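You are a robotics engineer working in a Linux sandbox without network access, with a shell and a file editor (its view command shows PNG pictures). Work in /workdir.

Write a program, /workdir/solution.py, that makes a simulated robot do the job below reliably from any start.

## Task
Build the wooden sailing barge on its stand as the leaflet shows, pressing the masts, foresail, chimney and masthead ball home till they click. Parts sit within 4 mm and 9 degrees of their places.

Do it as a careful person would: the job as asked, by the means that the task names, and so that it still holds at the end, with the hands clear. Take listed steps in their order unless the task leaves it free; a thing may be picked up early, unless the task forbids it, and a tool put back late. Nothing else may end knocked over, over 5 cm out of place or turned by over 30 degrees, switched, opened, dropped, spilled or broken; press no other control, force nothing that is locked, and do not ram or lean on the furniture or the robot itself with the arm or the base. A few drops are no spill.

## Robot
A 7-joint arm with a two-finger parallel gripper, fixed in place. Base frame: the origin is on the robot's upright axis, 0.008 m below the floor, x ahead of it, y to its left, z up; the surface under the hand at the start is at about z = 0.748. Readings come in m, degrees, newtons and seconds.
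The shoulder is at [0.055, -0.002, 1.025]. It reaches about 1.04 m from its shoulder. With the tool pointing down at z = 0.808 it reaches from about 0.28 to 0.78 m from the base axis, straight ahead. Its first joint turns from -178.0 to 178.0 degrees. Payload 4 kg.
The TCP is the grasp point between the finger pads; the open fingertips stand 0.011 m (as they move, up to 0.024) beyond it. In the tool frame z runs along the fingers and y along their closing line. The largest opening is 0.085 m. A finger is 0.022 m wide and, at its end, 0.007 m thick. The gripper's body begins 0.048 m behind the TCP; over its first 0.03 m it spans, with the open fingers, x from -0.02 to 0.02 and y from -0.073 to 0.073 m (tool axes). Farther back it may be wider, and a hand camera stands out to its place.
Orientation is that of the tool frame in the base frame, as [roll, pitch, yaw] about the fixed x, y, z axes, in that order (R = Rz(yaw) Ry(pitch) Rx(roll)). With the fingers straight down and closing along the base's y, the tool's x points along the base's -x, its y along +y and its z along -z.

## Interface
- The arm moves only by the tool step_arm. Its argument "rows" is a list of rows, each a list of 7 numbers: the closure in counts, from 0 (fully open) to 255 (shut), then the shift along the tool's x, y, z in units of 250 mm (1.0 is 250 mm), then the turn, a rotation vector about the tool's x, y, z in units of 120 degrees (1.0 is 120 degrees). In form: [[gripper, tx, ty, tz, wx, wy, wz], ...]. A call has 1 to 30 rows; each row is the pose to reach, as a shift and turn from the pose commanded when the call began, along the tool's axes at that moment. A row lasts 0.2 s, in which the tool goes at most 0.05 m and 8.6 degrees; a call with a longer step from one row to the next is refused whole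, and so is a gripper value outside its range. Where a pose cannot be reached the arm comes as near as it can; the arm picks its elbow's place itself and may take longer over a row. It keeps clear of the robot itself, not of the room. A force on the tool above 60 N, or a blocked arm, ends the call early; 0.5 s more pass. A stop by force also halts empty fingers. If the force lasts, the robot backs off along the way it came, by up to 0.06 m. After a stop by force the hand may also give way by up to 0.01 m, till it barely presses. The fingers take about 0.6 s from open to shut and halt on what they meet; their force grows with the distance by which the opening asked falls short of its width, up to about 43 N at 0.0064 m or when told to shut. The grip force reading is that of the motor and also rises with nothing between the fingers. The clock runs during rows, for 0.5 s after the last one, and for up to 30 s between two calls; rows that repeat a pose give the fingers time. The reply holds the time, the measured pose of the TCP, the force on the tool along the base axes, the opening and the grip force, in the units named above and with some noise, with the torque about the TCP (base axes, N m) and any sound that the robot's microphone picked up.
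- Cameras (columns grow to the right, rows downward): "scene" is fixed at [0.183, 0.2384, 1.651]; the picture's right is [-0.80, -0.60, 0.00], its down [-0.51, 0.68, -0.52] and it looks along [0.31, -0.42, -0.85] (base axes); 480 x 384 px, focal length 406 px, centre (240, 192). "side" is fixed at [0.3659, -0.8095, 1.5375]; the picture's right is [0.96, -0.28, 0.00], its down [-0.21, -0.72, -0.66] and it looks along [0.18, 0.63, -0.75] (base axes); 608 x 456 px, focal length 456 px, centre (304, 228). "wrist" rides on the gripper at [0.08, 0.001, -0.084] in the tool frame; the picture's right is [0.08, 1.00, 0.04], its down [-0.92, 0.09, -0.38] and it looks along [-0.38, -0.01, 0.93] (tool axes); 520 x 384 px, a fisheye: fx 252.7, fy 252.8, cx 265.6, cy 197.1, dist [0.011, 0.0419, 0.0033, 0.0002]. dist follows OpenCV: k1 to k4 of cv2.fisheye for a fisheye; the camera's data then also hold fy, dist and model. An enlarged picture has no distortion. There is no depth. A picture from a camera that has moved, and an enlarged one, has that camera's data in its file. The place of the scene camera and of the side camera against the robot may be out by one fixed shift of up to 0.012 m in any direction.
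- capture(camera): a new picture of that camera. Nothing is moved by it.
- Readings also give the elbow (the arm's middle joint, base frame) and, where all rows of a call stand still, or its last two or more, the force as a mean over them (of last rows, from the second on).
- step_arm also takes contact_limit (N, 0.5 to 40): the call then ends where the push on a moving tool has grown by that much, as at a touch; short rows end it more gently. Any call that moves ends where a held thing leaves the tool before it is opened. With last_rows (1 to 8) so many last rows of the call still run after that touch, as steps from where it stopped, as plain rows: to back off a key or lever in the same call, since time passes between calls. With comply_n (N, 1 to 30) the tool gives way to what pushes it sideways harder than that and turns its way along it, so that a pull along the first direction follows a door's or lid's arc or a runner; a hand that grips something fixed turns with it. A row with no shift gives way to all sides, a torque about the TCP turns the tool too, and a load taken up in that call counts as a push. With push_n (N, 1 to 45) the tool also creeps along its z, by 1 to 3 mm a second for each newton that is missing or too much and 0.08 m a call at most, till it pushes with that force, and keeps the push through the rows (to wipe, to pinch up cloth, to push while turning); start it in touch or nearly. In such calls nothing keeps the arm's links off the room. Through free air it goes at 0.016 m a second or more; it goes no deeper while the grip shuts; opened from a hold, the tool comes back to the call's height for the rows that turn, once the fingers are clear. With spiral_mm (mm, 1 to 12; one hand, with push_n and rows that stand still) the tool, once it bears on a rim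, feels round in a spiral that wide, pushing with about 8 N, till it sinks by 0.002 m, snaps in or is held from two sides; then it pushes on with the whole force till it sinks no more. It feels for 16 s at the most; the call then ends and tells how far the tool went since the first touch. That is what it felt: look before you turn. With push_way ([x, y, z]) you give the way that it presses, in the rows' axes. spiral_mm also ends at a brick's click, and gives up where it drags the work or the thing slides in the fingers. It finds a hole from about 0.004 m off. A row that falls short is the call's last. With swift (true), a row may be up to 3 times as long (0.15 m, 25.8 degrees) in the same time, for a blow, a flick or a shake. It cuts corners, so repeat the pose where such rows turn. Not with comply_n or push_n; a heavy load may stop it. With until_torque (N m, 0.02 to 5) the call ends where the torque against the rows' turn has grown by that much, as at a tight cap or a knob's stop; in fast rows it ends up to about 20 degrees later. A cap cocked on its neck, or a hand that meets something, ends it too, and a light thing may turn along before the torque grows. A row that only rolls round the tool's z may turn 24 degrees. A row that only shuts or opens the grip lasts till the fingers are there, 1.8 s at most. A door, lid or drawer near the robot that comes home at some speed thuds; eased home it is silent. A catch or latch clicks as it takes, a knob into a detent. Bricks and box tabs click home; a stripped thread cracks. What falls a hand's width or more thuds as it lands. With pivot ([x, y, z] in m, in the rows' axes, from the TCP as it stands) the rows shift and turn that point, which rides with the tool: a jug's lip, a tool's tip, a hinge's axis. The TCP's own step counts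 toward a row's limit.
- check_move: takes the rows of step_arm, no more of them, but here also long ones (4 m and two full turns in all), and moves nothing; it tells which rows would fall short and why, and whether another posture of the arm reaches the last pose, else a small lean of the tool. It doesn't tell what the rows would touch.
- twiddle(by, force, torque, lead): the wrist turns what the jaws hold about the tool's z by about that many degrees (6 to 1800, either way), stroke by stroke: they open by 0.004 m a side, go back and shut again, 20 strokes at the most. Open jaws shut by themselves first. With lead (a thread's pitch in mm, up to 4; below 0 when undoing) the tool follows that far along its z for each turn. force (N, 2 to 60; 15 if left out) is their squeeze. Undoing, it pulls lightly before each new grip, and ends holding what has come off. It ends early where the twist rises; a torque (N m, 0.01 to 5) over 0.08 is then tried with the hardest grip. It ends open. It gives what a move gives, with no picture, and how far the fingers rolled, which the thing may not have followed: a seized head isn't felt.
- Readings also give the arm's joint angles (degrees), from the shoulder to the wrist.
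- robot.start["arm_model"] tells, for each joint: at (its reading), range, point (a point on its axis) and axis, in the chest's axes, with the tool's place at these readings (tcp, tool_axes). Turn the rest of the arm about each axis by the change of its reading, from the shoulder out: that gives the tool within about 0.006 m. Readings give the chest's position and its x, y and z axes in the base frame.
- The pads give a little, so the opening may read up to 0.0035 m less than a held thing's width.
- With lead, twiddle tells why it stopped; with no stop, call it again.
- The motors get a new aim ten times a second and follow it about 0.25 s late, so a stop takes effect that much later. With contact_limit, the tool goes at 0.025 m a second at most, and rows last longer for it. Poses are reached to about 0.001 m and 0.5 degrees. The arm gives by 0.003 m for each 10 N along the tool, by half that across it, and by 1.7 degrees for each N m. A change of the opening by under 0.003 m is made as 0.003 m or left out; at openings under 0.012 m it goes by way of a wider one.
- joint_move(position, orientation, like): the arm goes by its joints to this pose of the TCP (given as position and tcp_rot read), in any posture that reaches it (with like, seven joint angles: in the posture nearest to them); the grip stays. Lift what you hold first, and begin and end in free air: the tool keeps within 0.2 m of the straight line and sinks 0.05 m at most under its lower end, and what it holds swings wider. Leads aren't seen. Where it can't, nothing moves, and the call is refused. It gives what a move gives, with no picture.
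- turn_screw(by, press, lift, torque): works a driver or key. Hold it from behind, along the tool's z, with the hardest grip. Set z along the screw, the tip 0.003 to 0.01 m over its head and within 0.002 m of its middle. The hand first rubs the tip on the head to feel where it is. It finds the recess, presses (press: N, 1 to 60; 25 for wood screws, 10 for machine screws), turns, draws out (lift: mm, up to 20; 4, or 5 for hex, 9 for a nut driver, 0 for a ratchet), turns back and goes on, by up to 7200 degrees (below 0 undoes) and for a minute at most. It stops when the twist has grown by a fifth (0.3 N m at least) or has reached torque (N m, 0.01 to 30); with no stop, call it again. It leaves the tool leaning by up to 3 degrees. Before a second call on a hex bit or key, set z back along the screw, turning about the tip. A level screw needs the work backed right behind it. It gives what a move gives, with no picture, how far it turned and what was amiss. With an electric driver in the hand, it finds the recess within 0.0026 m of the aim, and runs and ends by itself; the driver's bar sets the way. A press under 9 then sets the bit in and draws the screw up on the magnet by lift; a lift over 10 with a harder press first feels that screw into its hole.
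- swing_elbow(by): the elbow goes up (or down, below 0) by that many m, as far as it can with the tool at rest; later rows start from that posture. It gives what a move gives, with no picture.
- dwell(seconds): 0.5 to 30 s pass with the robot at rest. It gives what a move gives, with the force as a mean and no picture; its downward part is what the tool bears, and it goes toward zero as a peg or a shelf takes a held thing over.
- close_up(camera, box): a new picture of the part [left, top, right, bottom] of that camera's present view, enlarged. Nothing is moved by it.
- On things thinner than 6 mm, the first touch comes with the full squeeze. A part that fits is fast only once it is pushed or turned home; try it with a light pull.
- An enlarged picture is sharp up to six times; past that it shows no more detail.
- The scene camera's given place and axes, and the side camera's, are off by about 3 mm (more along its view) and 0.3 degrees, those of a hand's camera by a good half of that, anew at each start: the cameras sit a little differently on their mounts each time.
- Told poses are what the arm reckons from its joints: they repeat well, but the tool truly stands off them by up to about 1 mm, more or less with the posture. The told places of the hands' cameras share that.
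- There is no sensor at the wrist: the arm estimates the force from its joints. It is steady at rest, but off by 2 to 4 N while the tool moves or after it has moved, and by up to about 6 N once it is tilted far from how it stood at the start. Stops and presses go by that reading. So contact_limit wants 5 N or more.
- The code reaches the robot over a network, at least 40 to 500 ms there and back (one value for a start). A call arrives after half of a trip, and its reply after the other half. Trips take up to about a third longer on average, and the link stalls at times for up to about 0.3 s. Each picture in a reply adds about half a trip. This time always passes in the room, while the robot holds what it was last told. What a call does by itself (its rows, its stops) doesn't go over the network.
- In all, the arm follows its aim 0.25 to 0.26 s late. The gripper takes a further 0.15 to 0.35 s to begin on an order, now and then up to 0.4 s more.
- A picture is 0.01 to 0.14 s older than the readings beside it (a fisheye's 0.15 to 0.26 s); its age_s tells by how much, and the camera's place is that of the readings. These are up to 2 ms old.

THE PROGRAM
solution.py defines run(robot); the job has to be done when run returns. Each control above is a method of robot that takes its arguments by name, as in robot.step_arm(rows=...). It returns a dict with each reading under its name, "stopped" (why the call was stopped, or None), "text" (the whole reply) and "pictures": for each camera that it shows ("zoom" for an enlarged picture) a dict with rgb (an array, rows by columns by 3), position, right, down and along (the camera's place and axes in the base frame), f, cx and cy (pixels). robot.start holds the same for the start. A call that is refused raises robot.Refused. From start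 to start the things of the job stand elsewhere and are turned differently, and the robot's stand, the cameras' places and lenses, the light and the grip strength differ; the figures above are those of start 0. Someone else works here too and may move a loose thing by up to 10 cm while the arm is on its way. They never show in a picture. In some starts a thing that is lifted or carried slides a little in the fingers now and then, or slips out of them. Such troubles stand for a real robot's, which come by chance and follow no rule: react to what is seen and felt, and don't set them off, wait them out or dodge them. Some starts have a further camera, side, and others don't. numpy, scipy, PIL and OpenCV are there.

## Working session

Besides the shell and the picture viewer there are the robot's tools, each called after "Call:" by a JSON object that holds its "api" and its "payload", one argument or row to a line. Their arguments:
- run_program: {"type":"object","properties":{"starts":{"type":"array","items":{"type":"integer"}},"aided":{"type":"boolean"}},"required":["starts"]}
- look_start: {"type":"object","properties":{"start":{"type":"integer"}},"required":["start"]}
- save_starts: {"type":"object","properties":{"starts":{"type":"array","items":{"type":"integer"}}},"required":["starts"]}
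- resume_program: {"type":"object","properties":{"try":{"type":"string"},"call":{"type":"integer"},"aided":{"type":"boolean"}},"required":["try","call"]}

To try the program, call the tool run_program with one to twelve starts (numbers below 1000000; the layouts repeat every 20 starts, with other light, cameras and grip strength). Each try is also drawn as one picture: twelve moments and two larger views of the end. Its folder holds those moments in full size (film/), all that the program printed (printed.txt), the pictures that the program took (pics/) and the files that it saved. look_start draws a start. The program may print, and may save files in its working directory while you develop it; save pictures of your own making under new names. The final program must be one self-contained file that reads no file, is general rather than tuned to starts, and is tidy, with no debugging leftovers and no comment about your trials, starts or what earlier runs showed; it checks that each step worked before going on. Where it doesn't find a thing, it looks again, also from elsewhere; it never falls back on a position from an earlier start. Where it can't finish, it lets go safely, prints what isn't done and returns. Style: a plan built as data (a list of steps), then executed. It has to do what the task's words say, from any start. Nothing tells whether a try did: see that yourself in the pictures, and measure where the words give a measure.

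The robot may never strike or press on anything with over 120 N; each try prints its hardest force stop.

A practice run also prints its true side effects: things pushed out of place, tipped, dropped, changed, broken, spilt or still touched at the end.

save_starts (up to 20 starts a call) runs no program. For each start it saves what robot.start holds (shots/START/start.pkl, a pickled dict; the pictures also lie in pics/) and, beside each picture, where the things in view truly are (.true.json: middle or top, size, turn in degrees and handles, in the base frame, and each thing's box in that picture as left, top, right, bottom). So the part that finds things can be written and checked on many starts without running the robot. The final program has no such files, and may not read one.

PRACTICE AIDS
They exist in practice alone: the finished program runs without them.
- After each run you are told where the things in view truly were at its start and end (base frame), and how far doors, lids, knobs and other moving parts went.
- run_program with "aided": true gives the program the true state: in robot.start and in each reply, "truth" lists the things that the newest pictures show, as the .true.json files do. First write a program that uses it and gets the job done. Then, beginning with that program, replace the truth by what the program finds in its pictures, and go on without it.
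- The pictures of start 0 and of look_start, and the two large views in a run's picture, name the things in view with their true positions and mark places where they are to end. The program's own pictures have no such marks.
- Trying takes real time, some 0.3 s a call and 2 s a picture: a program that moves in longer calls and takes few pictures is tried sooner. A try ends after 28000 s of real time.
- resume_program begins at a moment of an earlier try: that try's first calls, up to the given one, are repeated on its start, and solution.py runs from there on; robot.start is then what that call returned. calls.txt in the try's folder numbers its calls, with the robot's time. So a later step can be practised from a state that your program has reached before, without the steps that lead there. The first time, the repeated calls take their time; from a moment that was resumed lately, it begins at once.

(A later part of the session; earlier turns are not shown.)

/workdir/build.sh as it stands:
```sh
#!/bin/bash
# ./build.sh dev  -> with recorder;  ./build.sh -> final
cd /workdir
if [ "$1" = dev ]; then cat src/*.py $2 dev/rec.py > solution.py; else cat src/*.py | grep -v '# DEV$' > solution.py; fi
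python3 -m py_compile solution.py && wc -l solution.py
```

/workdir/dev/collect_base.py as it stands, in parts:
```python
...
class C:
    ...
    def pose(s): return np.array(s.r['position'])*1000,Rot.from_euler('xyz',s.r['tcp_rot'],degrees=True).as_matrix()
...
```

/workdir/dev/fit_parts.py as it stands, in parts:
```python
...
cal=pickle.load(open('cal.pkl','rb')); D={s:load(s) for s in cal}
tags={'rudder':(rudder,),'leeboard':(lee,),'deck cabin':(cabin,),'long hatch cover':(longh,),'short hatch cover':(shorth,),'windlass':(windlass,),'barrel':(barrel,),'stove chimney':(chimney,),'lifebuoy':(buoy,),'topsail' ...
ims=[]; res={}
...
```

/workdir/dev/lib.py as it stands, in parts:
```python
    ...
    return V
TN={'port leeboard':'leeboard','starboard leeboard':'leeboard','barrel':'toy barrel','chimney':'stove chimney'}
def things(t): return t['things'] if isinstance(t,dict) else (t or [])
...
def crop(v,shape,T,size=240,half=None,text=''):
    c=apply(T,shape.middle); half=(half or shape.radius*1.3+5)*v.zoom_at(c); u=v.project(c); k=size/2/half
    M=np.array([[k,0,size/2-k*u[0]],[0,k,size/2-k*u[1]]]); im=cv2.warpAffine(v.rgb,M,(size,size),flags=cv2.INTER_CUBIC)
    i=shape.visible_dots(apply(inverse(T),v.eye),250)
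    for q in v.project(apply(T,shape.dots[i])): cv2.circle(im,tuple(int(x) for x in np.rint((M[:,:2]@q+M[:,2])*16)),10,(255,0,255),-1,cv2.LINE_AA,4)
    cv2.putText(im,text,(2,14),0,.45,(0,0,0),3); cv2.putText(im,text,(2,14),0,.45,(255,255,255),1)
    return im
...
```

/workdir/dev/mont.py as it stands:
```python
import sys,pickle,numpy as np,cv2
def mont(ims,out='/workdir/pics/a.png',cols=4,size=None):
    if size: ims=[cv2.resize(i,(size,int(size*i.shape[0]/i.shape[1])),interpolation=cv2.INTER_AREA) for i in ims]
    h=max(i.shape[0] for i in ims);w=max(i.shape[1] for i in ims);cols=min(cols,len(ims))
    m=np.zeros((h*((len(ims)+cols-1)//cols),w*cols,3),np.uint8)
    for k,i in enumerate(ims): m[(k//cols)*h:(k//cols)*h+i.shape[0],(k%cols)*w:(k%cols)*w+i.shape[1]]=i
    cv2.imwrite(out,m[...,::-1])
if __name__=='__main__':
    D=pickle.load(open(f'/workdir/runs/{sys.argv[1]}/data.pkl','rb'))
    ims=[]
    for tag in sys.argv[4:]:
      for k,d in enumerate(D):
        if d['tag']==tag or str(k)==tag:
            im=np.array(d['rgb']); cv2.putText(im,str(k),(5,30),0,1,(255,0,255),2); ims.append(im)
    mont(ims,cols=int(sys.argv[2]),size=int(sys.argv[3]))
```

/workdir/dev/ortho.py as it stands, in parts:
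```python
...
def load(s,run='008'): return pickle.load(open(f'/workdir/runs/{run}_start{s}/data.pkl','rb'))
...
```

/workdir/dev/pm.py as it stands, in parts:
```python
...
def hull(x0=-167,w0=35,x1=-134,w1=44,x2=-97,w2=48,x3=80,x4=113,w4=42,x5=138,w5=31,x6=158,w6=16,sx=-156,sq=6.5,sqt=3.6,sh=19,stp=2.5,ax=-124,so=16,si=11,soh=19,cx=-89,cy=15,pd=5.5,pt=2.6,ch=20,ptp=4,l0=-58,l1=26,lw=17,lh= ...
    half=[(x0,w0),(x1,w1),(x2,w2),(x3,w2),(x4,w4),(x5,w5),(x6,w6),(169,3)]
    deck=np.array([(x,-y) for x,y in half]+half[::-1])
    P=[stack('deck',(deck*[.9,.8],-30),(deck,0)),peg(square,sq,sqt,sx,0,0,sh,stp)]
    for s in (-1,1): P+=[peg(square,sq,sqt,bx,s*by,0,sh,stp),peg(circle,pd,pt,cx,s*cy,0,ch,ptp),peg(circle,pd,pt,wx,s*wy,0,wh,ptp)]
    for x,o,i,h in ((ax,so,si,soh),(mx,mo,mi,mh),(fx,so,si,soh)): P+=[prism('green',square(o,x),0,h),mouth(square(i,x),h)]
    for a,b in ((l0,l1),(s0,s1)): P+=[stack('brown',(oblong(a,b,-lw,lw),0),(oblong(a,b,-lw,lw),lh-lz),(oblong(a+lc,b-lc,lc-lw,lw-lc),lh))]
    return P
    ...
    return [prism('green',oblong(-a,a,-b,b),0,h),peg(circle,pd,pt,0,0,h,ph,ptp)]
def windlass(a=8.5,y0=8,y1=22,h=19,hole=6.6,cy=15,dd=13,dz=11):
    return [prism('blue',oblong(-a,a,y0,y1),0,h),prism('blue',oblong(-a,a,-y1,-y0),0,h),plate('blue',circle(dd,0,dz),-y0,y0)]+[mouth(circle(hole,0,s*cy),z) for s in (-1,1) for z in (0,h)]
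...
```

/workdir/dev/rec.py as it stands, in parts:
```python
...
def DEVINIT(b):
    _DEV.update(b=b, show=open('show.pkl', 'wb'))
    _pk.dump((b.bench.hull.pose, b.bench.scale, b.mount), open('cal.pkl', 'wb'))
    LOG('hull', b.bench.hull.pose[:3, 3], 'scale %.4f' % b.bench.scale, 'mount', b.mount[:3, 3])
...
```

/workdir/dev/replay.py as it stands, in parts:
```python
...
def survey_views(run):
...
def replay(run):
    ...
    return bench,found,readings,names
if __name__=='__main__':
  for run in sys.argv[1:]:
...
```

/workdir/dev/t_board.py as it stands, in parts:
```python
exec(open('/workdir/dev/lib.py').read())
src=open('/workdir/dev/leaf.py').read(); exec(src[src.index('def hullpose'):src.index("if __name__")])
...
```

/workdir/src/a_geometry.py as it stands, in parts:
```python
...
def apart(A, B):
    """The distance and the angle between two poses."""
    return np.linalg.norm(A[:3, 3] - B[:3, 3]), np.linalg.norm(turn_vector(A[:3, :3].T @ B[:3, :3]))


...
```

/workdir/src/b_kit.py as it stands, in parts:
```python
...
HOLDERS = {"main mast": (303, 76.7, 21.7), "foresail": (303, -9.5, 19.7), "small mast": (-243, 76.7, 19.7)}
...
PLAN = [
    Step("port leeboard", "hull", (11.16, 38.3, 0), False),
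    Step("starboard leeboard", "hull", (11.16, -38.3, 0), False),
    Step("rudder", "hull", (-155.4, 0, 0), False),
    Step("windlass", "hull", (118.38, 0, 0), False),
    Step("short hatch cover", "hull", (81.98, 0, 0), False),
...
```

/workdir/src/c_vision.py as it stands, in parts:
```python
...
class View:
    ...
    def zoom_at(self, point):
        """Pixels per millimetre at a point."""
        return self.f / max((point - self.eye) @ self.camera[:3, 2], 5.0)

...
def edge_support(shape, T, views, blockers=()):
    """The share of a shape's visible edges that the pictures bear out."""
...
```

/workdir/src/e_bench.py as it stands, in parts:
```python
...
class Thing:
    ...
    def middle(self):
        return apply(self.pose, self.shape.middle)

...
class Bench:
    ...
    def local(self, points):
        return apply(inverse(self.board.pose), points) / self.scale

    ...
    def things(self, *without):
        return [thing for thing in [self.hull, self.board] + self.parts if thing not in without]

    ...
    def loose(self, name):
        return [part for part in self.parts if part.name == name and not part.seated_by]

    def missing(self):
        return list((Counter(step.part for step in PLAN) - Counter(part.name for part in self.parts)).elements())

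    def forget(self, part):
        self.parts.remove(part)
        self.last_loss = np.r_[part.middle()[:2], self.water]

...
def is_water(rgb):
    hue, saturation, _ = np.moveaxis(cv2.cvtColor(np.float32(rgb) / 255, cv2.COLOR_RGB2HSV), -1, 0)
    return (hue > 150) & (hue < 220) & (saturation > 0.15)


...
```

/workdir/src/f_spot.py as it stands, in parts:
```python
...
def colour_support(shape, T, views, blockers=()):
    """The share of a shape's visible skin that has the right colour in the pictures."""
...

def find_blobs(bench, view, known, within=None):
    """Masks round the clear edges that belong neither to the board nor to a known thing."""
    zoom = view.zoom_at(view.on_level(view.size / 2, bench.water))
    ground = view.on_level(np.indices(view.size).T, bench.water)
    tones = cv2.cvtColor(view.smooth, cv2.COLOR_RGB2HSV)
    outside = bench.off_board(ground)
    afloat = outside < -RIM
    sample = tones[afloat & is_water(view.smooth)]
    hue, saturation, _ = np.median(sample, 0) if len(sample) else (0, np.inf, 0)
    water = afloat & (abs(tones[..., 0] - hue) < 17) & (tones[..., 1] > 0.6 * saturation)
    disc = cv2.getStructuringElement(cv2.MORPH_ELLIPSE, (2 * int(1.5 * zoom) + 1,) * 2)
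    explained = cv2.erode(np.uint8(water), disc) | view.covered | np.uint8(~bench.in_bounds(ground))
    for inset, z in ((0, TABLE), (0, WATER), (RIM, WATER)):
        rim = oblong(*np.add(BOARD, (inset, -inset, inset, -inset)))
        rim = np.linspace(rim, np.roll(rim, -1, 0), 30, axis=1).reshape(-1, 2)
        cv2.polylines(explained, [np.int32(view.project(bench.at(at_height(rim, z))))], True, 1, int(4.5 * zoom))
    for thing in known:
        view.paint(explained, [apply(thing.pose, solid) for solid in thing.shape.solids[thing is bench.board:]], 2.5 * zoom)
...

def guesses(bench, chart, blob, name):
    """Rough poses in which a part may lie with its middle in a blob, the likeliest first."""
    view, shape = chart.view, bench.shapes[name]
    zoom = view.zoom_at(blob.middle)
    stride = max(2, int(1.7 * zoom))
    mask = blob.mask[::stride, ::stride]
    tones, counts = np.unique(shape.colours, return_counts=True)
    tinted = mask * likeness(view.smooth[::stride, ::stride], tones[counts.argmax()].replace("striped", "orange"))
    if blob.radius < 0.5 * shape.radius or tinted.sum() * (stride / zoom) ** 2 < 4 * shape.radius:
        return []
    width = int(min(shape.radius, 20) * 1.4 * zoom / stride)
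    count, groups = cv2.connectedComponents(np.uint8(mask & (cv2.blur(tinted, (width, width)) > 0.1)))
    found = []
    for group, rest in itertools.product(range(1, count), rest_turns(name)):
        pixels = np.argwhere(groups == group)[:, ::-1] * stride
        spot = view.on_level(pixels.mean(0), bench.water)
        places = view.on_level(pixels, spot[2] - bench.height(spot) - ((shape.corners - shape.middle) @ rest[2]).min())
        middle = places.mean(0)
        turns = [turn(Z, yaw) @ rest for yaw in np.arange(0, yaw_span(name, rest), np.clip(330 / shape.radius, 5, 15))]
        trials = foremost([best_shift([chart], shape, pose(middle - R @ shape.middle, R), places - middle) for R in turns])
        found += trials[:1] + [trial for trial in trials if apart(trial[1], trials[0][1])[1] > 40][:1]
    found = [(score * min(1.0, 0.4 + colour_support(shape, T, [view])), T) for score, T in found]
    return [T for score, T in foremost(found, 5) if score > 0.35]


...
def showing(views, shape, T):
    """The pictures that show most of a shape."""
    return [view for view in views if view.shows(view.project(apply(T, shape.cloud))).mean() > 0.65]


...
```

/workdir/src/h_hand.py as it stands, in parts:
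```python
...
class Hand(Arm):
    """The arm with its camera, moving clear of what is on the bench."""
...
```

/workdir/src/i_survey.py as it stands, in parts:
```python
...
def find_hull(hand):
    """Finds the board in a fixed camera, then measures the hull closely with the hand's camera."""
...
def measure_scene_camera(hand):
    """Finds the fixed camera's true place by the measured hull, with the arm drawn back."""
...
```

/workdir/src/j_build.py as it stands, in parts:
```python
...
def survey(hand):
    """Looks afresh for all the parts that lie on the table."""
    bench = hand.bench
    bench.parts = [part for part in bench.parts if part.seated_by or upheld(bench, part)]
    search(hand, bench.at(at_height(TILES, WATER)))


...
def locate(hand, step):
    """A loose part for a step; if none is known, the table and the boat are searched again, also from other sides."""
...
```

View /workdir/pics/a.png

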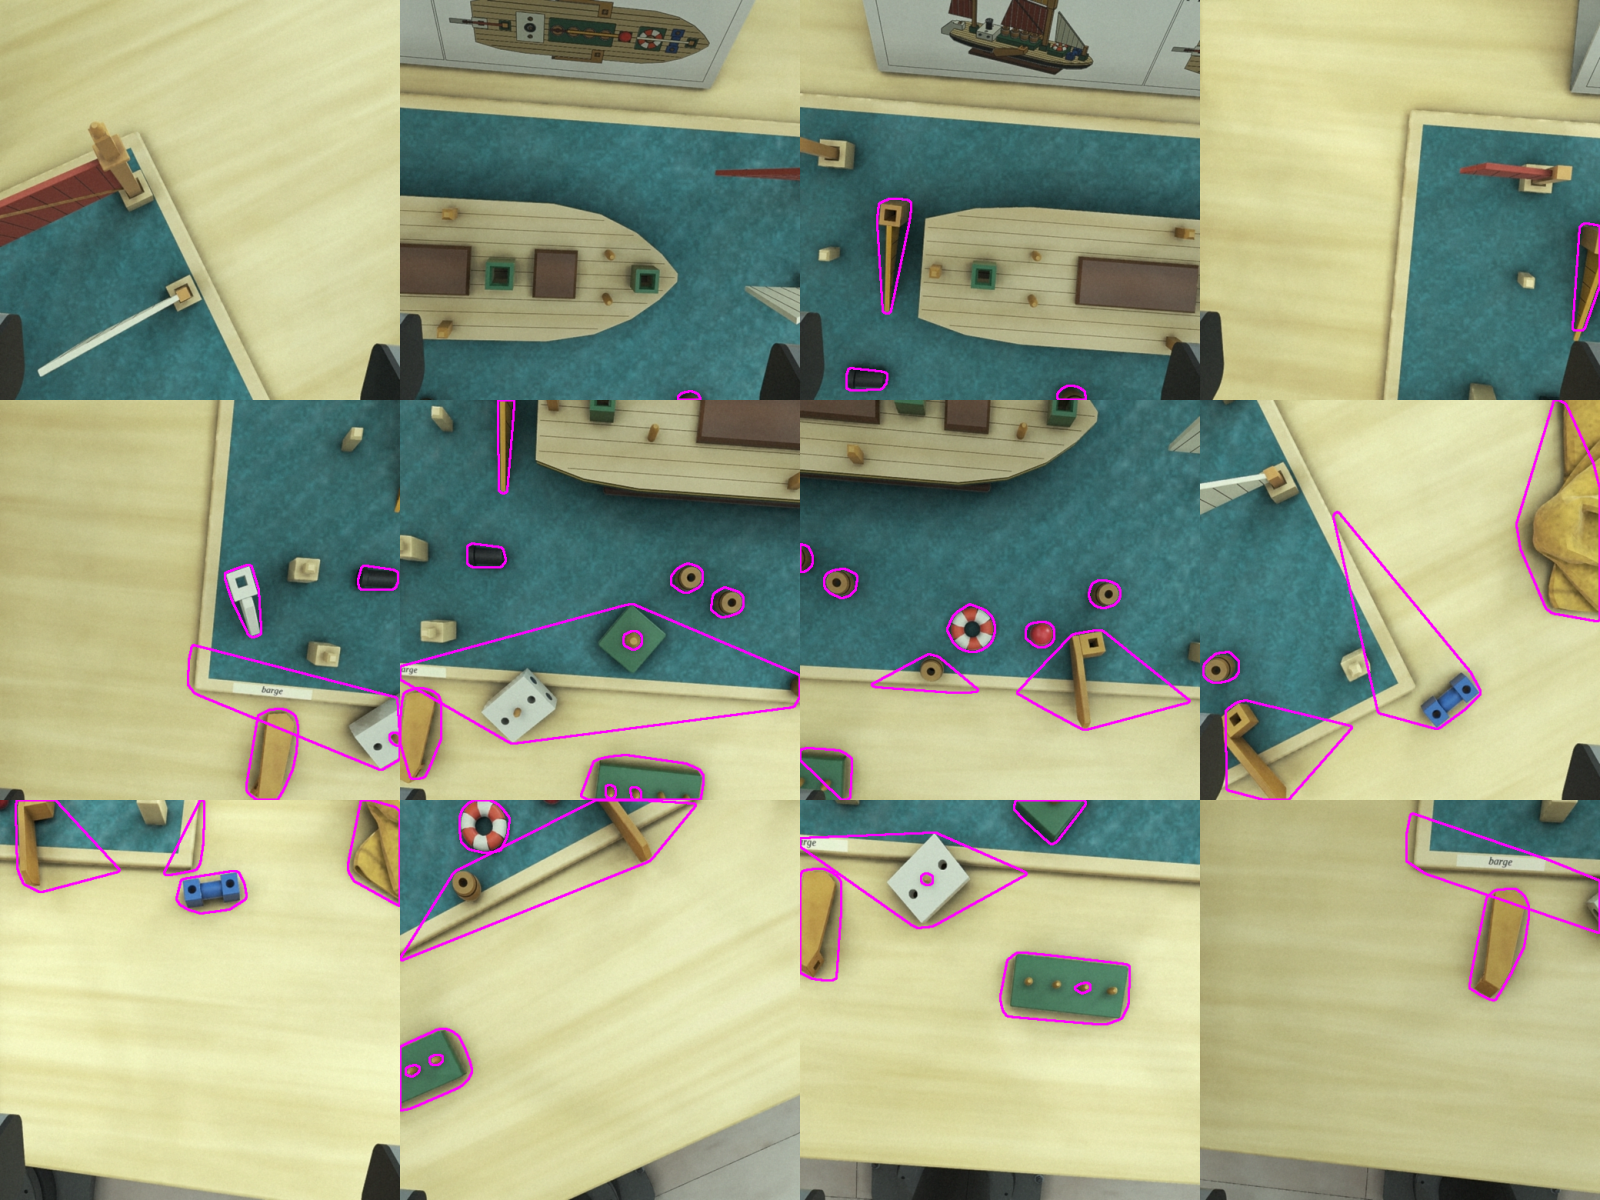

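```bash
cd /workdir && ls shots | tr '\n' ' '; ls shots/1/pics 2>/dev/null; python3 -c "
import json;print(str(json.load(open('shots/1/pics/000_scene.true.json')))[:500])"
```

```text
0 1 10 11 12 13 14 15 16 17 18 19 2 20 21 22 23 24 25 26 27 28 29 3 30 31 32 33 34 35 36 37 38 39 4 5 6 7 8 9 000_scene.json
000_scene.png
000_scene.true.json
000_side.json
000_side.png
000_side.true.json
000_wrist.json
000_wrist.png
000_wrist.true.json
{'time_s': 0.0, 'things': [{'name': 'rudder', 'centre': [0.602, 0.03, 0.774], 'size': [0.052, 0.018, 0.045], 'yaw': 71.0, 'tilt': 0, 'foot_top_z': [0.751, 0.796], 'box': [195, 238, 216, 255]}, {'name': 'leeboard', 'centre': [0.521, 0.066, 0.757], 'size': [0.077, 0.025, 0.043], 'yaw': -140.0, 'tilt': 30, 'foot_top_z': [0.719, 0.794], 'box': [226, 261, 264, 286]}, {'name': 'leeboard', 'centre': [0.59, -0.308, 0.76], 'size': [0.077, 0.025, 0.043], 'yaw': 159.0, 'tilt': 22, 'foot_top_z': [0.726, 0.7
```

Call:
{"api": "save_starts", "payload": {
  "starts": [900,901,902,903,904,905,906,907,908,909,910,911,912,913,914,915,916,917,918,919]
}}

```text
shots/900: start.pkl, pics/000_scene.true.json, pics/000_wrist.true.json, pics/000_side.true.json
shots/901: start.pkl, pics/000_scene.true.json, pics/000_wrist.true.json, pics/000_side.true.json
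shots/902: start.pkl, pics/000_scene.true.json, pics/000_wrist.true.json, pics/000_side.true.json
shots/903: start.pkl, pics/000_scene.true.json, pics/000_wrist.true.json, pics/000_side.true.json
shots/904: start.pkl, pics/000_scene.true.json, pics/000_wrist.true.json, pics/000_side.true.json
shots/905: start.pkl, pics/000_scene.true.json, pics/000_wrist.true.json, pics/000_side.true.json
shots/906: start.pkl, pics/000_scene.true.json, pics/000_wrist.true.json, pics/000_side.true.json
shots/907: start.pkl, pics/000_scene.true.json, pics/000_wrist.true.json, pics/000_side.true.json
shots/908: start.pkl, pics/000_scene.true.json, pics/000_wrist.true.json, pics/000_side.true.json
shots/909: start.pkl, pics/000_scene.true.json, pics/000_wrist.true.json, pics/000_side.true.json
shots/910: start.pkl, pics/000_scene.true.json, pics/000_wrist.true.json, pics/000_side.true.json
shots/911: start.pkl, pics/000_scene.true.json, pics/000_wrist.true.json, pics/000_side.true.json
shots/912: start.pkl, pics/000_scene.true.json, pics/000_wrist.true.json, pics/000_side.true.json
shots/913: start.pkl, pics/000_scene.true.json, pics/000_wrist.true.json, pics/000_side.true.json
shots/914: start.pkl, pics/000_scene.true.json, pics/000_wrist.true.json, pics/000_side.true.json
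shots/915: start.pkl, pics/000_scene.true.json, pics/000_wrist.true.json, pics/000_side.true.json
shots/916: start.pkl, pics/000_scene.true.json, pics/000_wrist.true.json, pics/000_side.true.json
shots/917: start.pkl, pics/000_scene.true.json, pics/000_wrist.true.json, pics/000_side.true.json
shots/918: start.pkl, pics/000_scene.true.json, pics/000_wrist.true.json, pics/000_side.true.json
shots/919: start.pkl, pics/000_scene.true.json, pics/000_wrist.true.json, pics/000_side.true.json
```

```bash
cd /workdir && cat > /tmp/t4.py <<'E'
exec(open('/workdir/dev/lib.py').read())
R={}
for f in glob.glob('shots/*/pics/000_*.true.json'):
    if 'wrist' in f: continue
    im=cv2.imread(f.replace('.true.json','.png'))[...,::-1]; hsv=cv2.cvtColor(np.float32(im)/255,cv2.COLOR_RGB2HSV)
    T=json.load(open(f))['things']; B=np.array([t['box'] for t in T]); 
    if len(B)<8: continue
    l,t_,r,b=B[:,0].min(),B[:,1].min(),B[:,2].max(),B[:,3].max()
    w=np.median(hsv[t_:b,l:r][is_water(im[t_:b,l:r])],0); R.setdefault('water',[]).append(w)
    for t in T:
        if t['name'] in('windlass','stove chimney','long hatch cover','short hatch cover'):
            l,t_,r,b=t['box']; x,y=(l+r)//2,(t_+b)//2; k=1 if 'cover' not in t['name'] else 4
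            p=hsv[y-k:y+k+1,x-k:x+k+1].reshape(-1,3)
            if 'cover' in t['name']: p=p[p[:,0]>75]
            if len(p): m=np.median(p,0); R.setdefault(t['name'][-5:],[]).append(np.r_[m[0]-w[0],m[1]/w[1],m[2]/w[2],m])
for k,v in R.items(): print(k,len(v)); print(np.percentile(v,[0,3,10,50,90,97,100],axis=0).T)
E
python3 /tmp/t4.py
```

```text
Traceback (most recent call last):
  File "/tmp/t4.py", line 6, in <module>
    T=json.load(open(f))['things']; B=np.array([t['box'] for t in T]);
                                                ~^^^^^^^
KeyError: 'box'
```

```bash
cd /workdir && sed -i "s/T=json.load(open(f))\['things'\];/T=[t for t in json.load(open(f))['things'] if 'box' in t];/" /tmp/t4.py && python3 /tmp/t4.py
```

```text
water 120
[[157.5  165.94 170.24 185.45 194.72 199.44 207.93]
 [  0.22   0.24   0.28   0.38   0.46   0.49   0.54]
 [  0.31   0.33   0.37   0.44   0.52   0.57   0.6 ]]
cover 239
[[-82.86 -74.96 -62.28 -46.14 -31.94 -26.01 -18.  ]
 [  0.5    0.61   0.65   0.86   1.12   1.22   1.43]
 [  0.63   0.85   0.92   1.06   1.23   1.37   1.5 ]
 [105.52 111.59 120.   137.42 153.68 159.64 167.37]
 [  0.11   0.21   0.24   0.32   0.4    0.43   0.46]
 [  0.28   0.35   0.39   0.46   0.55   0.6    0.64]]
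dlass 119
[[ 14.62  20.99  24.22  33.86  47.6   50.91  54.84]
 [  1.05   1.11   1.23   1.46   1.93   2.11   2.23]
 [  0.4    0.69   0.83   1.29   1.56   1.85   2.23]
 [204.83 208.86 212.66 219.51 224.81 229.19 233.85]
 [  0.25   0.42   0.46   0.57   0.64   0.68   0.71]
 [  0.16   0.26   0.39   0.56   0.73   0.81   0.89]]
imney 117
[[-190.86 -183.69 -169.82  -67.32  112.98  147.22  160.94]
 [   0.04    0.06    0.11    0.29    0.83    1.25    1.77]
 [   0.24    0.31    0.34    0.51    0.72    0.95    1.83]
 [   0.     12.     17.14  120.    300.    330.    348.  ]
 [   0.02    0.02    0.04    0.12    0.29    0.39    0.44]
 [   0.13    0.14    0.16    0.22    0.32    0.4     0.71]]
```

```bash
cd /workdir && cat > /tmp/t5.py <<'E'
exec(open('/workdir/dev/replay.py').read().split("if __name__")[0])
import inspect
src=open('src/f_spot.py').read(); src=src[src.index('def find_blobs'):src.index('def guesses')]
for run in sys.argv[1:]:
    try: b,groups=survey_views(run)
    except Exception as e: print(run,e); continue
    for tol in (17,13,11,8,5,0):
        exec(src.replace('< 17','< %d'%tol)); n=0;a=0
        for g in groups:
            for v in g:
                bl=find_blobs(b,v,b.things()); n+=len(bl); a+=sum(x.mask.sum() for x in bl)
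        print(run,tol,n,a//1000)
E
python3 /tmp/t5.py 043_start131 011_start3
```

```text
043_start131 17 151 1664
043_start131 13 152 1665
043_start131 11 152 1665
043_start131 8 152 1667
043_start131 5 152 1669
043_start131 0 154 1679
011_start3 17 184 2423
011_start3 13 184 2424
011_start3 11 184 2424
011_start3 8 184 2426
011_start3 5 184 2430
011_start3 0 184 2432
```

```bash
cd /workdir && sed -i 's/(abs(tones\[..., 0\] - hue) < 17)/(abs(tones[..., 0] - hue) < 9)/' src/f_spot.py && grep -n 'hue) < 9' src/f_spot.py && cat > /tmp/x2.py <<'E'


def run(robot):
    hand = Hand(robot)
    find_hull(hand)
    measure_scene_camera(hand)
    DEVINIT(hand)
    survey(hand)
    print('missing', hand.bench.missing(), 'weakest', ['%s %.2f' % (p.name, p.score) for p in sorted(hand.bench.parts, key=lambda p: p.score) if p.score][:2])
    for step in PLAN:
        if step.part in HOLDERS:
            hand.bench.forget(hand.bench.loose(step.part)[0])
            p = locate(hand, step); print(p.name, round(p.score, 2), hand.bench.local(p.pose[:3, 3]).round(), round(apart(p.pose, hand.bench.hull.pose)[1]))
E
./build.sh dev /tmp/x2.py
```

```text
109:    water = afloat & (abs(tones[..., 0] - hue) < 9) & (tones[..., 1] > 0.6 * saturation)
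2391 solution.py
```

Call:
{"api": "run_program", "payload": {
  "starts": [131,124,122]
}}

```text
start 131: the program ran to its end; ended at 135 s after 64 calls; force stops 0; side effects: none; picture: runs/045_start131/film.png
truly, at the start (base frame, m): rudder middle [0.6, 0.193, 0.778], turned 29.0 degrees; leeboard middle [0.476, 0.147, 0.753], turned 159.0 degrees; leeboard middle [0.584, -0.313, 0.764], turned 18.0 degrees; deck cabin middle [0.519, 0.055, 0.769], turned 51.0 degrees; long hatch cover middle [0.459, -0.068, 0.762], turned -87.0 degrees; toy barrel middle [0.646, -0.063, 0.767], turned -130.0 degrees; toy barrel middle [0.658, -0.308, 0.767], turned 26.0 degrees; toy barrel middle [0.633, -0.099, 0.767], turned 32.0 degrees; toy barrel middle [0.576, -0.178, 0.767], turned 33.0 degrees; short hatch cover middle [0.591, -0.028, 0.77], turned 60.0 degrees; lifebuoy middle [0.613, -0.206, 0.761], turned 173.0 degrees; windlass middle [0.569, -0.463, 0.757], turned -162.0 degrees; topsail middle [0.732, 0.095, 0.77], turned 3.0 degrees; stove chimney middle [0.637, 0.098, 0.763], turned -173.0 degrees; small mast middle [0.802, 0.177, 0.807], turned -84.0 degrees; main mast middle [0.853, -0.339, 0.841], turned -84.0 degrees
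truly, at the end (base frame, m): rudder middle [0.6, 0.193, 0.778], turned 29.0 degrees; leeboard middle [0.476, 0.147, 0.753], turned 159.0 degrees; leeboard middle [0.584, -0.313, 0.764], turned 18.0 degrees; deck cabin middle [0.519, 0.055, 0.769], turned 51.0 degrees; long hatch cover middle [0.459, -0.068, 0.762], turned -87.0 degrees; toy barrel middle [0.646, -0.063, 0.767], turned -130.0 degrees; toy barrel middle [0.658, -0.308, 0.767], turned 26.0 degrees; toy barrel middle [0.633, -0.099, 0.767], turned 32.0 degrees; toy barrel middle [0.576, -0.178, 0.767], turned 33.0 degrees; short hatch cover middle [0.591, -0.028, 0.77], turned 60.0 degrees; lifebuoy middle [0.613, -0.206, 0.761], turned 173.0 degrees; windlass middle [0.569, -0.463, 0.757], turned -162.0 degrees; topsail middle [0.732, 0.095, 0.77], turned 3.0 degrees; stove chimney middle [0.637, 0.098, 0.763], turned -173.0 degrees; small mast middle [0.802, 0.177, 0.807], turned -84.0 degrees; main mast middle [0.853, -0.339, 0.841], turned -84.0 degrees
missing [] weakest ['chimney 0.70', 'barrel 0.78']
foresail 0.91 [303.  -9. -50.] 1
main mast 0.86 [303.  78. -50.] 2
small mast 0.91 [-242.   77.  -50.] 2
calls 64 real 155 cpu 34

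start 124: the program ran to its end; ended at 239 s after 99 calls; force stops 0; side effects: none; picture: runs/045_start124/film.png
truly, at the start (base frame, m): rudder middle [0.557, 0.13, 0.772], turned -100.0 degrees; leeboard middle [0.592, 0.239, 0.758], turned 32.0 degrees; leeboard middle [0.41, -0.158, 0.746], turned -43.0 degrees; deck cabin middle [0.49, 0.07, 0.765], turned 169.0 degrees; long hatch cover middle [0.469, -0.064, 0.764], turned 158.0 degrees; toy barrel middle [0.407, 0.064, 0.752], turned 32.0 degrees; toy barrel middle [0.566, -0.329, 0.761], turned 50.0 degrees; toy barrel middle [0.61, -0.251, 0.761], turned 145.0 degrees; toy barrel middle [0.514, 0.004, 0.761], turned -23.0 degrees; short hatch cover middle [0.371, -0.256, 0.755], turned -15.0 degrees; lifebuoy middle [0.576, -0.419, 0.746], turned -106.0 degrees; windlass middle [0.479, -0.222, 0.759], turned -11.0 degrees; topsail middle [0.687, 0.218, 0.764], turned 53.0 degrees; stove chimney middle [0.444, 0.228, 0.748], turned -159.0 degrees; small mast middle [0.755, 0.201, 0.801], turned -92.0 degrees; main mast middle [0.74, -0.323, 0.835], turned -92.0 degrees
truly, at the end (base frame, m): rudder middle [0.557, 0.13, 0.772], turned -100.0 degrees; leeboard middle [0.592, 0.239, 0.758], turned 32.0 degrees; leeboard middle [0.41, -0.158, 0.746], turned -43.0 degrees; deck cabin middle [0.49, 0.07, 0.765], turned 169.0 degrees; long hatch cover middle [0.469, -0.064, 0.764], turned 158.0 degrees; toy barrel middle [0.407, 0.064, 0.752], turned 32.0 degrees; toy barrel middle [0.566, -0.329, 0.761], turned 50.0 degrees; toy barrel middle [0.61, -0.251, 0.761], turned 145.0 degrees; toy barrel middle [0.514, 0.004, 0.761], turned -23.0 degrees; short hatch cover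 middle [0.371, -0.256, 0.755], turned -15.0 degrees; lifebuoy middle [0.576, -0.419, 0.746], turned -106.0 degrees; windlass middle [0.479, -0.222, 0.759], turned -11.0 degrees; topsail middle [0.687, 0.218, 0.764], turned 53.0 degrees; stove chimney middle [0.444, 0.228, 0.748], turned -159.0 degrees; small mast middle [0.755, 0.201, 0.801], turned -92.0 degrees; main mast middle [0.74, -0.323, 0.835], turned -92.0 degrees
missing [] weakest ['lifebuoy 0.63', 'windlass 0.65']
foresail 0.88 [303. -10. -49.] 1
main mast 0.86 [303.  77. -49.] 2
small mast 0.91 [-242.   77.  -50.] 2
calls 99 real 312 cpu 118

start 122: the program ran to its end; ended at 105 s after 77 calls; force stops 0; side effects: none; picture: runs/045_start122/film.png
truly, at the start (base frame, m): rudder middle [0.4, 0.256, 0.76], turned -86.0 degrees; leeboard middle [0.439, 0.224, 0.755], turned 99.0 degrees; leeboard middle [0.42, -0.288, 0.75], turned 81.0 degrees; deck cabin middle [0.483, 0.37, 0.754], turned 156.0 degrees; long hatch cover middle [0.445, 0.057, 0.761], turned 81.0 degrees; toy barrel middle [0.354, -0.06, 0.75], turned -6.0 degrees; toy barrel middle [0.428, -0.177, 0.747], turned -102.0 degrees; toy barrel middle [0.375, -0.181, 0.75], turned 167.0 degrees; toy barrel middle [0.374, 0.015, 0.75], turned 127.0 degrees; short hatch cover middle [0.426, -0.104, 0.757], turned -137.0 degrees; lifebuoy middle [0.365, 0.106, 0.743], turned 98.0 degrees; windlass middle [0.479, -0.355, 0.748], turned -60.0 degrees; topsail middle [0.737, 0.05, 0.76], turned -107.0 degrees; stove chimney middle [0.377, 0.196, 0.746], turned 40.0 degrees; small mast middle [0.702, 0.27, 0.797], turned -88.0 degrees; main mast middle [0.718, -0.241, 0.83], turned -88.0 degrees
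truly, at the end (base frame, m): rudder middle [0.4, 0.256, 0.76], turned -86.0 degrees; leeboard middle [0.439, 0.224, 0.755], turned 99.0 degrees; leeboard middle [0.42, -0.288, 0.75], turned 81.0 degrees; deck cabin middle [0.483, 0.37, 0.754], turned 156.0 degrees; long hatch cover middle [0.445, 0.057, 0.761], turned 81.0 degrees; toy barrel middle [0.354, -0.06, 0.75], turned -6.0 degrees; toy barrel middle [0.428, -0.177, 0.747], turned -102.0 degrees; toy barrel middle [0.375, -0.181, 0.75], turned 167.0 degrees; toy barrel middle [0.374, 0.015, 0.75], turned 127.0 degrees; short hatch cover middle [0.426, -0.104, 0.757], turned -137.0 degrees; lifebuoy middle [0.365, 0.106, 0.743], turned 98.0 degrees; windlass middle [0.479, -0.355, 0.748], turned -60.0 degrees; topsail middle [0.737, 0.05, 0.76], turned -107.0 degrees; stove chimney middle [0.377, 0.196, 0.746], turned 40.0 degrees; small mast middle [0.702, 0.27, 0.797], turned -88.0 degrees; main mast middle [0.718, -0.241, 0.83], turned -88.0 degrees
missing [] weakest ['barrel 0.73', 'windlass 0.77']
foresail 0.91 [303. -10. -49.] 1
main mast 0.82 [303.  77. -49.] 2
small mast 0.9 [-242.   77.  -50.] 2
calls 77 real 142 cpu 30
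```

```bash
cd /workdir && for r in 042 045; do grep -m1 '^search' runs/${r}_start124/log.txt | tr ';' '\n' | tail -4 | tr '\n' ';'; echo; done; for d in runs/035_* runs/042_*; do echo -n "${d: -3}: "; grep -m1 '^search' $d/log.txt | tr ';' '\n' | tail -3 | head -2 | sed 's/\[[^]]*\]//' | tr '\n' ';'; echo; done | paste - - ; cat > /tmp/t6.py <<'E'
exec(open('/workdir/dev/replay.py').read().split("if __name__")[0])
b,found,readings,names=replay(sys.argv[1]); _,groups=survey_views(sys.argv[1]); ims=[]
V=[v for g in groups for v in g]
for p in found[-4:]:
    v=max(showing(V,p.shape,p.pose),key=lambda v:v.zoom_at(p.middle()))
    ims.append(crop(v,p.shape,p.pose,330,None,'%s %.2f e%.2f c%.2f'%(p.name[:8],p.score,edge_support(p.shape,p.pose,[v]),colour_support(p.shape,p.pose,[v]))))
mont(ims,'pics/a.png',4)
E
python3 /tmp/t6.py 045_start124
```

```text
 chimney 0.75 [-288. -233.  -52.] 86 ; port leeb 0.71 [  96. -256.  -53.] 89 ; windlass 0.66 [ 157. -186.  -40.] 0 ; missing [];
 port leeb 0.71 [  96. -256.  -52.] 89 ; windlass 0.65 [ 157. -186.  -40.] 0 ; lifebuoy 0.63 [351. -84. -52.] 0 ; missing [];
102:  port leeb 0.68  21 ; barrel 0.62  91 ;	105:  starboard 0.75  21 ; chimney 0.63  86 ;
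112:  barrel 0.77  0 ; chimney 0.64  86 ;	113:  windlass 0.70  0 ; barrel 0.66  0 ;
114:  port leeb 0.67  162 ; chimney 0.65  86 ;	115:  rudder 0.76  0 ; masthead  0.66  0 ;
116:  chimney 0.73  86 ; lifebuoy 0.71  0 ;	117:  chimney 0.71  86 ; barrel 0.70  0 ;
118:  starboard 0.78  25 ; chimney 0.57  84 ;	119:  port leeb 0.66  84 ; chimney 0.65  86 ;
120:  lifebuoy 0.65  0 ; starboard 0.65  87 ;	121:  chimney 0.73  86 ; starboard 0.70  28 ;
122:  barrel 0.74  91 ; long hatc 0.72  0 ;	123:  short hat 0.68  0 ; chimney 0.54  86 ;
124:  port leeb 0.71  89 ; windlass 0.66  0 ;	125:  short hat 0.75  1 ; chimney 0.74  86 ;
126:  long hatc 0.74  6 ; lifebuoy 0.72  0 ;	127:  chimney 0.67  86 ; barrel 0.63  0 ;
128:  chimney 0.69  86 ; port leeb 0.65  89 ;	129:  chimney 0.67  86 ; starboard 0.58  89 ;
130:  barrel 0.81  0 ; chimney 0.77  86 ;	131:  port leeb 0.78  21 ; barrel 0.76  0 ;
133:  chimney 0.73  86 ; barrel 0.67  0 ;	134:  barrel 0.68  0 ; barrel 0.65  0 ;
```

View /workdir/pics/a.png

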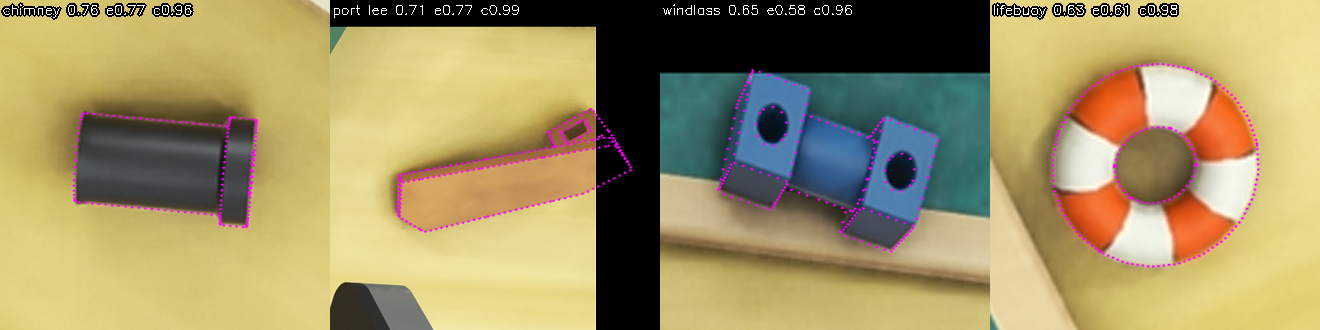

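```bash
cd /workdir && rm -rf /tmp/src_046 && cp -r src /tmp/src_046 && ./build.sh dev
```

```text
2378 solution.py
```

Call:
{"api": "run_program", "payload": {
  "starts": [132,135,136,137,138,139,140,141,142,143,144,145]
}}

```text
start 132: the simulator could not run this start; take another

start 135: the simulator could not run this start; take another

start 136: the simulator could not run this start; take another

start 137: the simulator could not run this start; take another

start 138: the simulator could not run this start; take another

start 139: the simulator could not run this start; take another

start 140: the simulator could not run this start; take another

start 141: the simulator could not run this start; take another

start 142: the simulator could not run this start; take another

start 143: the simulator could not run this start; take another

start 144: the simulator could not run this start; take another

start 145: the simulator could not run this start; take another
```

```bash
cd /workdir; uptime; free -m; df -h /workdir /tmp | tail -2; ls -la runs | tail -6; ls -la runs/046* 2>/dev/null | head -20
```

```text
 20:52:24 up  1:06,  0 users,  load average: 0.87, 3.96, 6.63
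               total        used        free      shared  buff/cache   available
Mem:            3983         386        2827          13        1014        3597
Swap:              0           0           0
/dev/vda        252G  3.7G   78G   5% /
/dev/vda        252G  3.7G   78G   5% /
drwxr-xr-x   4 agent agent 4096 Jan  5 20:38 046_start140
drwxr-xr-x   4 agent agent 4096 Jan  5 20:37 046_start141
drwxr-xr-x   4 agent agent 4096 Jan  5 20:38 046_start142
drwxr-xr-x   4 agent agent 4096 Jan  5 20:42 046_start143
drwxr-xr-x   4 agent agent 4096 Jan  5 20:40 046_start144
drwxr-xr-x   4 agent agent 4096 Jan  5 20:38 046_start145
runs/046_start132:
total 61932
drwxr-xr-x   4 agent agent     4096 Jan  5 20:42 .
drwxr-xr-x 151 agent agent     4096 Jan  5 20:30 ..
drwxr-xr-x   2 agent agent    20480 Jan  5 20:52 .link
-rw-r--r--   1 agent agent      470 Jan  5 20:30 cal.pkl
-rw-r--r--   1 agent agent    54088 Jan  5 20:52 log.txt
drwxr-xr-x   2 agent agent    12288 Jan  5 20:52 pics
-rw-r--r--   1 agent agent       92 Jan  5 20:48 printed.txt
-rw-r--r--   1 agent agent 62833928 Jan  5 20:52 rec.pkl
-rw-r--r--   1 agent agent   248202 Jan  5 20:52 show.pkl
-rw-r--r--   1 agent agent   124702 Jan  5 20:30 solution.py
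-rw-r--r--   1 agent agent    80104 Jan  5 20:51 watch.pkl

runs/046_start135:
total 55316
drwxr-xr-x   4 agent agent     4096 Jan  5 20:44 .
drwxr-xr-x 151 agent agent     4096 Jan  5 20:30 ..
drwxr-xr-x   2 agent agent    20480 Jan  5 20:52 .link
-rw-r--r--   1 agent agent      470 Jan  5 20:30 cal.pkl
```

```bash
cd /workdir && for d in runs/046_*; do echo "${d: -3} $(stat -c %y $d/log.txt | cut -c12-19) $(grep STEP $d/log.txt | tail -1) | $(tail -1 $d/log.txt | cut -c1-60) | $(cat $d/printed.txt | tr '\n' ';' | cut -c1-200)"; done; ps aux --sort=-rss | head -5 | cut -c1-150; dmesg 2>/dev/null | tail -5
```

```text
132 20:52:02 STEP barrel | STEP barrel | TROUBLE rudder it slipped out of the fingers;TROUBLE windlass it slipped out of the fingers;
135 20:52:03 STEP barrel |   #379 step_arm 3  t 796.50 [ 460.3 -107.8  781.2] F [-1.1,  | 
136 20:52:03 STEP small mast | line_up [-0.51  0.66  0.63] 0.45 | 
137 20:52:03 STEP chimney |   #430 step_arm 3  t 959.20 [702.2 -14.6 851.5] F [-0.1, 1.1 | TROUBLE rudder it slipped out of the fingers;
138 20:52:01 STEP chimney |   #449 step_arm 18  t 916.00 [594.3 203.3 888.2] F [-0.1, -1 | TROUBLE starboard leeboard it slipped out of the fingers;
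139 20:52:02 STEP foresail | astray [ 0.23  0.54 -0.  ] | 
140 20:52:03 STEP small mast | hold small mast [0.73, 0.79] [172, 197] 0.81 slid [ 0.61 -0. | TROUBLE barrel the fingers did not close on it squarely;TROUBLE barrel it is no longer where it was;
141 20:52:03 STEP small mast |   #541 step_arm 12 {'contact_limit': 6} t 1109.20 [813.  141 | 
142 20:52:03 STEP main mast |   #513 step_arm 3  t 925.90 [ 708.  -287.1  932.4] F [-1.8,  | TROUBLE barrel the fingers did not close on it squarely;TROUBLE barrel it is no longer where it was;
143 20:52:04 STEP barrel | host long hatch cover [0.96 0.88 0.88] [0.08 0.17 0.  ] boat | TROUBLE topsail it slipped out of the fingers;
144 20:52:03 STEP foresail | STEP foresail | TROUBLE short hatch cover it is no longer where it was;
145 20:52:03 STEP barrel |   #459 step_arm 3  t 853.50 [493.7 -64.8 798.5] F [-2.2, -1. | TROUBLE port leeboard it slipped out of the fingers;TROUBLE port leeboard there is no room to grasp it;TROUBLE port leeboard there is no room to grasp it;TROUBLE port leeboard there is no room to gras
USER       PID %CPU %MEM    VSZ   RSS TTY      STAT START   TIME COMMAND
root         1  0.6  0.3  65900 13588 ?        S<Ll 19:45   0:24 /process_api --firecracker-init --addr 0.0.0.0:2024 --max-ws-buffer-size 32768 --bloc
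agent     1673  0.0  0.1   5768  4728 ?        Ss   19:46   0:00 bash /dev/fd/3
agent     3513  0.0  0.1   7112  4240 ?        R    20:52   0:00 ps aux --sort=-rss
```

```bash
cd /workdir && rm -rf runs/046_*/rec.pkl runs/046_*/pics; grep -v '^  #' runs/046_start140/log.txt | grep -v ^watch | grep -B3 -A6 squarely | cut -c1-180; grep -v '^  #' runs/046_start142/log.txt | grep -v ^watch | grep -B3 -A6 squarely | cut -c1-180
```

```text
recognise barrel 1 score 0.94 moved [-0.24 -0.72 -0.  ] axis 0.1 up [-0.  0.  1.] other 0.84 vs truth 
recognise barrel 2 score 0.94 moved [ 0.05  0.07 -0.11] axis 0.3 up [-0.    0.01  1.  ] other 0.86 vs truth 
take barrel cost 0.18 width 19.03 opening 31.03 polar [-30. 368. 777.   0.   0. -15.] put [-15. 637. 850.  -0.  -0. -74.] axis [0. 1. 0.] tip [0. 0. 4.]
TROUBLE barrel the fingers did not close on it squarely
recognise barrel 1 score 0.02 moved [-0.74 -0.08  0.11] axis 0.3 up [-0. -0.  1.] other 0.00 vs truth 
TROUBLE barrel it is no longer where it was
recognise barrel 1 score 0.95 moved [-0.41 -0.75  0.03] axis 0.1 up [ 0. -0.  1.] other 0.87 vs truth 
recognise barrel 2 score 0.93 moved [-0.08 -0.02 -0.17] axis 0.1 up [ 0.01 -0.    1.  ] other 0.85 vs truth 
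take barrel cost 0.07 width 19.03 opening 31.03 polar [ -51.  498.  777.    0.   -0. -114.] put [-15. 637. 850.  -0.  -0. -74.] axis [0. 1. 0.] tip [0. 0. 4.]
hold barrel [0.94, 0.0] [146, 0] 0.94 slid [ 0.46 -0.43  0.34] turned [-0.19  0.25 -0.  ] vs truth 
recognise barrel 1 score 0.91 moved [-0.36  0.25 -0.01] axis 0.1 up [ 0. -0.  1.] other 0.84 vs truth 
recognise barrel 2 score 0.49 moved [-0. -0.  0.] axis 0.0 up [ 0. -0.  1.] other 0.00 vs truth 
take barrel cost 0.39 width 18.74 opening 30.74 polar [  3. 317. 768.  -0.   7.   4.] put [  3. 575. 840.  -7.   0.  88.] axis [0. 1. 0.] tip [1. 0. 5.]
TROUBLE barrel the fingers did not close on it squarely
recognise barrel 1 score 0.94 moved [-1.54 -0.46 -0.77] axis 4.8 up [-0. -0.  1.] other 0.86 vs truth 
recognise barrel 2 score 0.93 moved [ 0.05  0.04 -0.03] axis 0.1 up [-0.  0.  1.] other 0.84 vs truth 
take barrel cost 0.26 width 18.74 opening 30.74 polar [-30. 365. 768.   4.   6. -36.] put [  3. 575. 840.  -7.   0.  88.] axis [0. 1. 0.] tip [1. 0. 5.]
hold barrel [0.97, 0.84] [152, 114] 0.92 slid [ 0.21  0.03 -0.17] turned [-0.07 -0.18  0.04] vs truth 
host long hatch cover [0.97 0.64 0.89] [ 0.17 -0.46  0.  ] boat [ 0.09  0.2  -0.  ]
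hold barrel [0.91, 0.87] [149, 42] 0.90 slid [0.08 0.13 0.01] turned [-0.37  0.11  0.06] vs truth 
```

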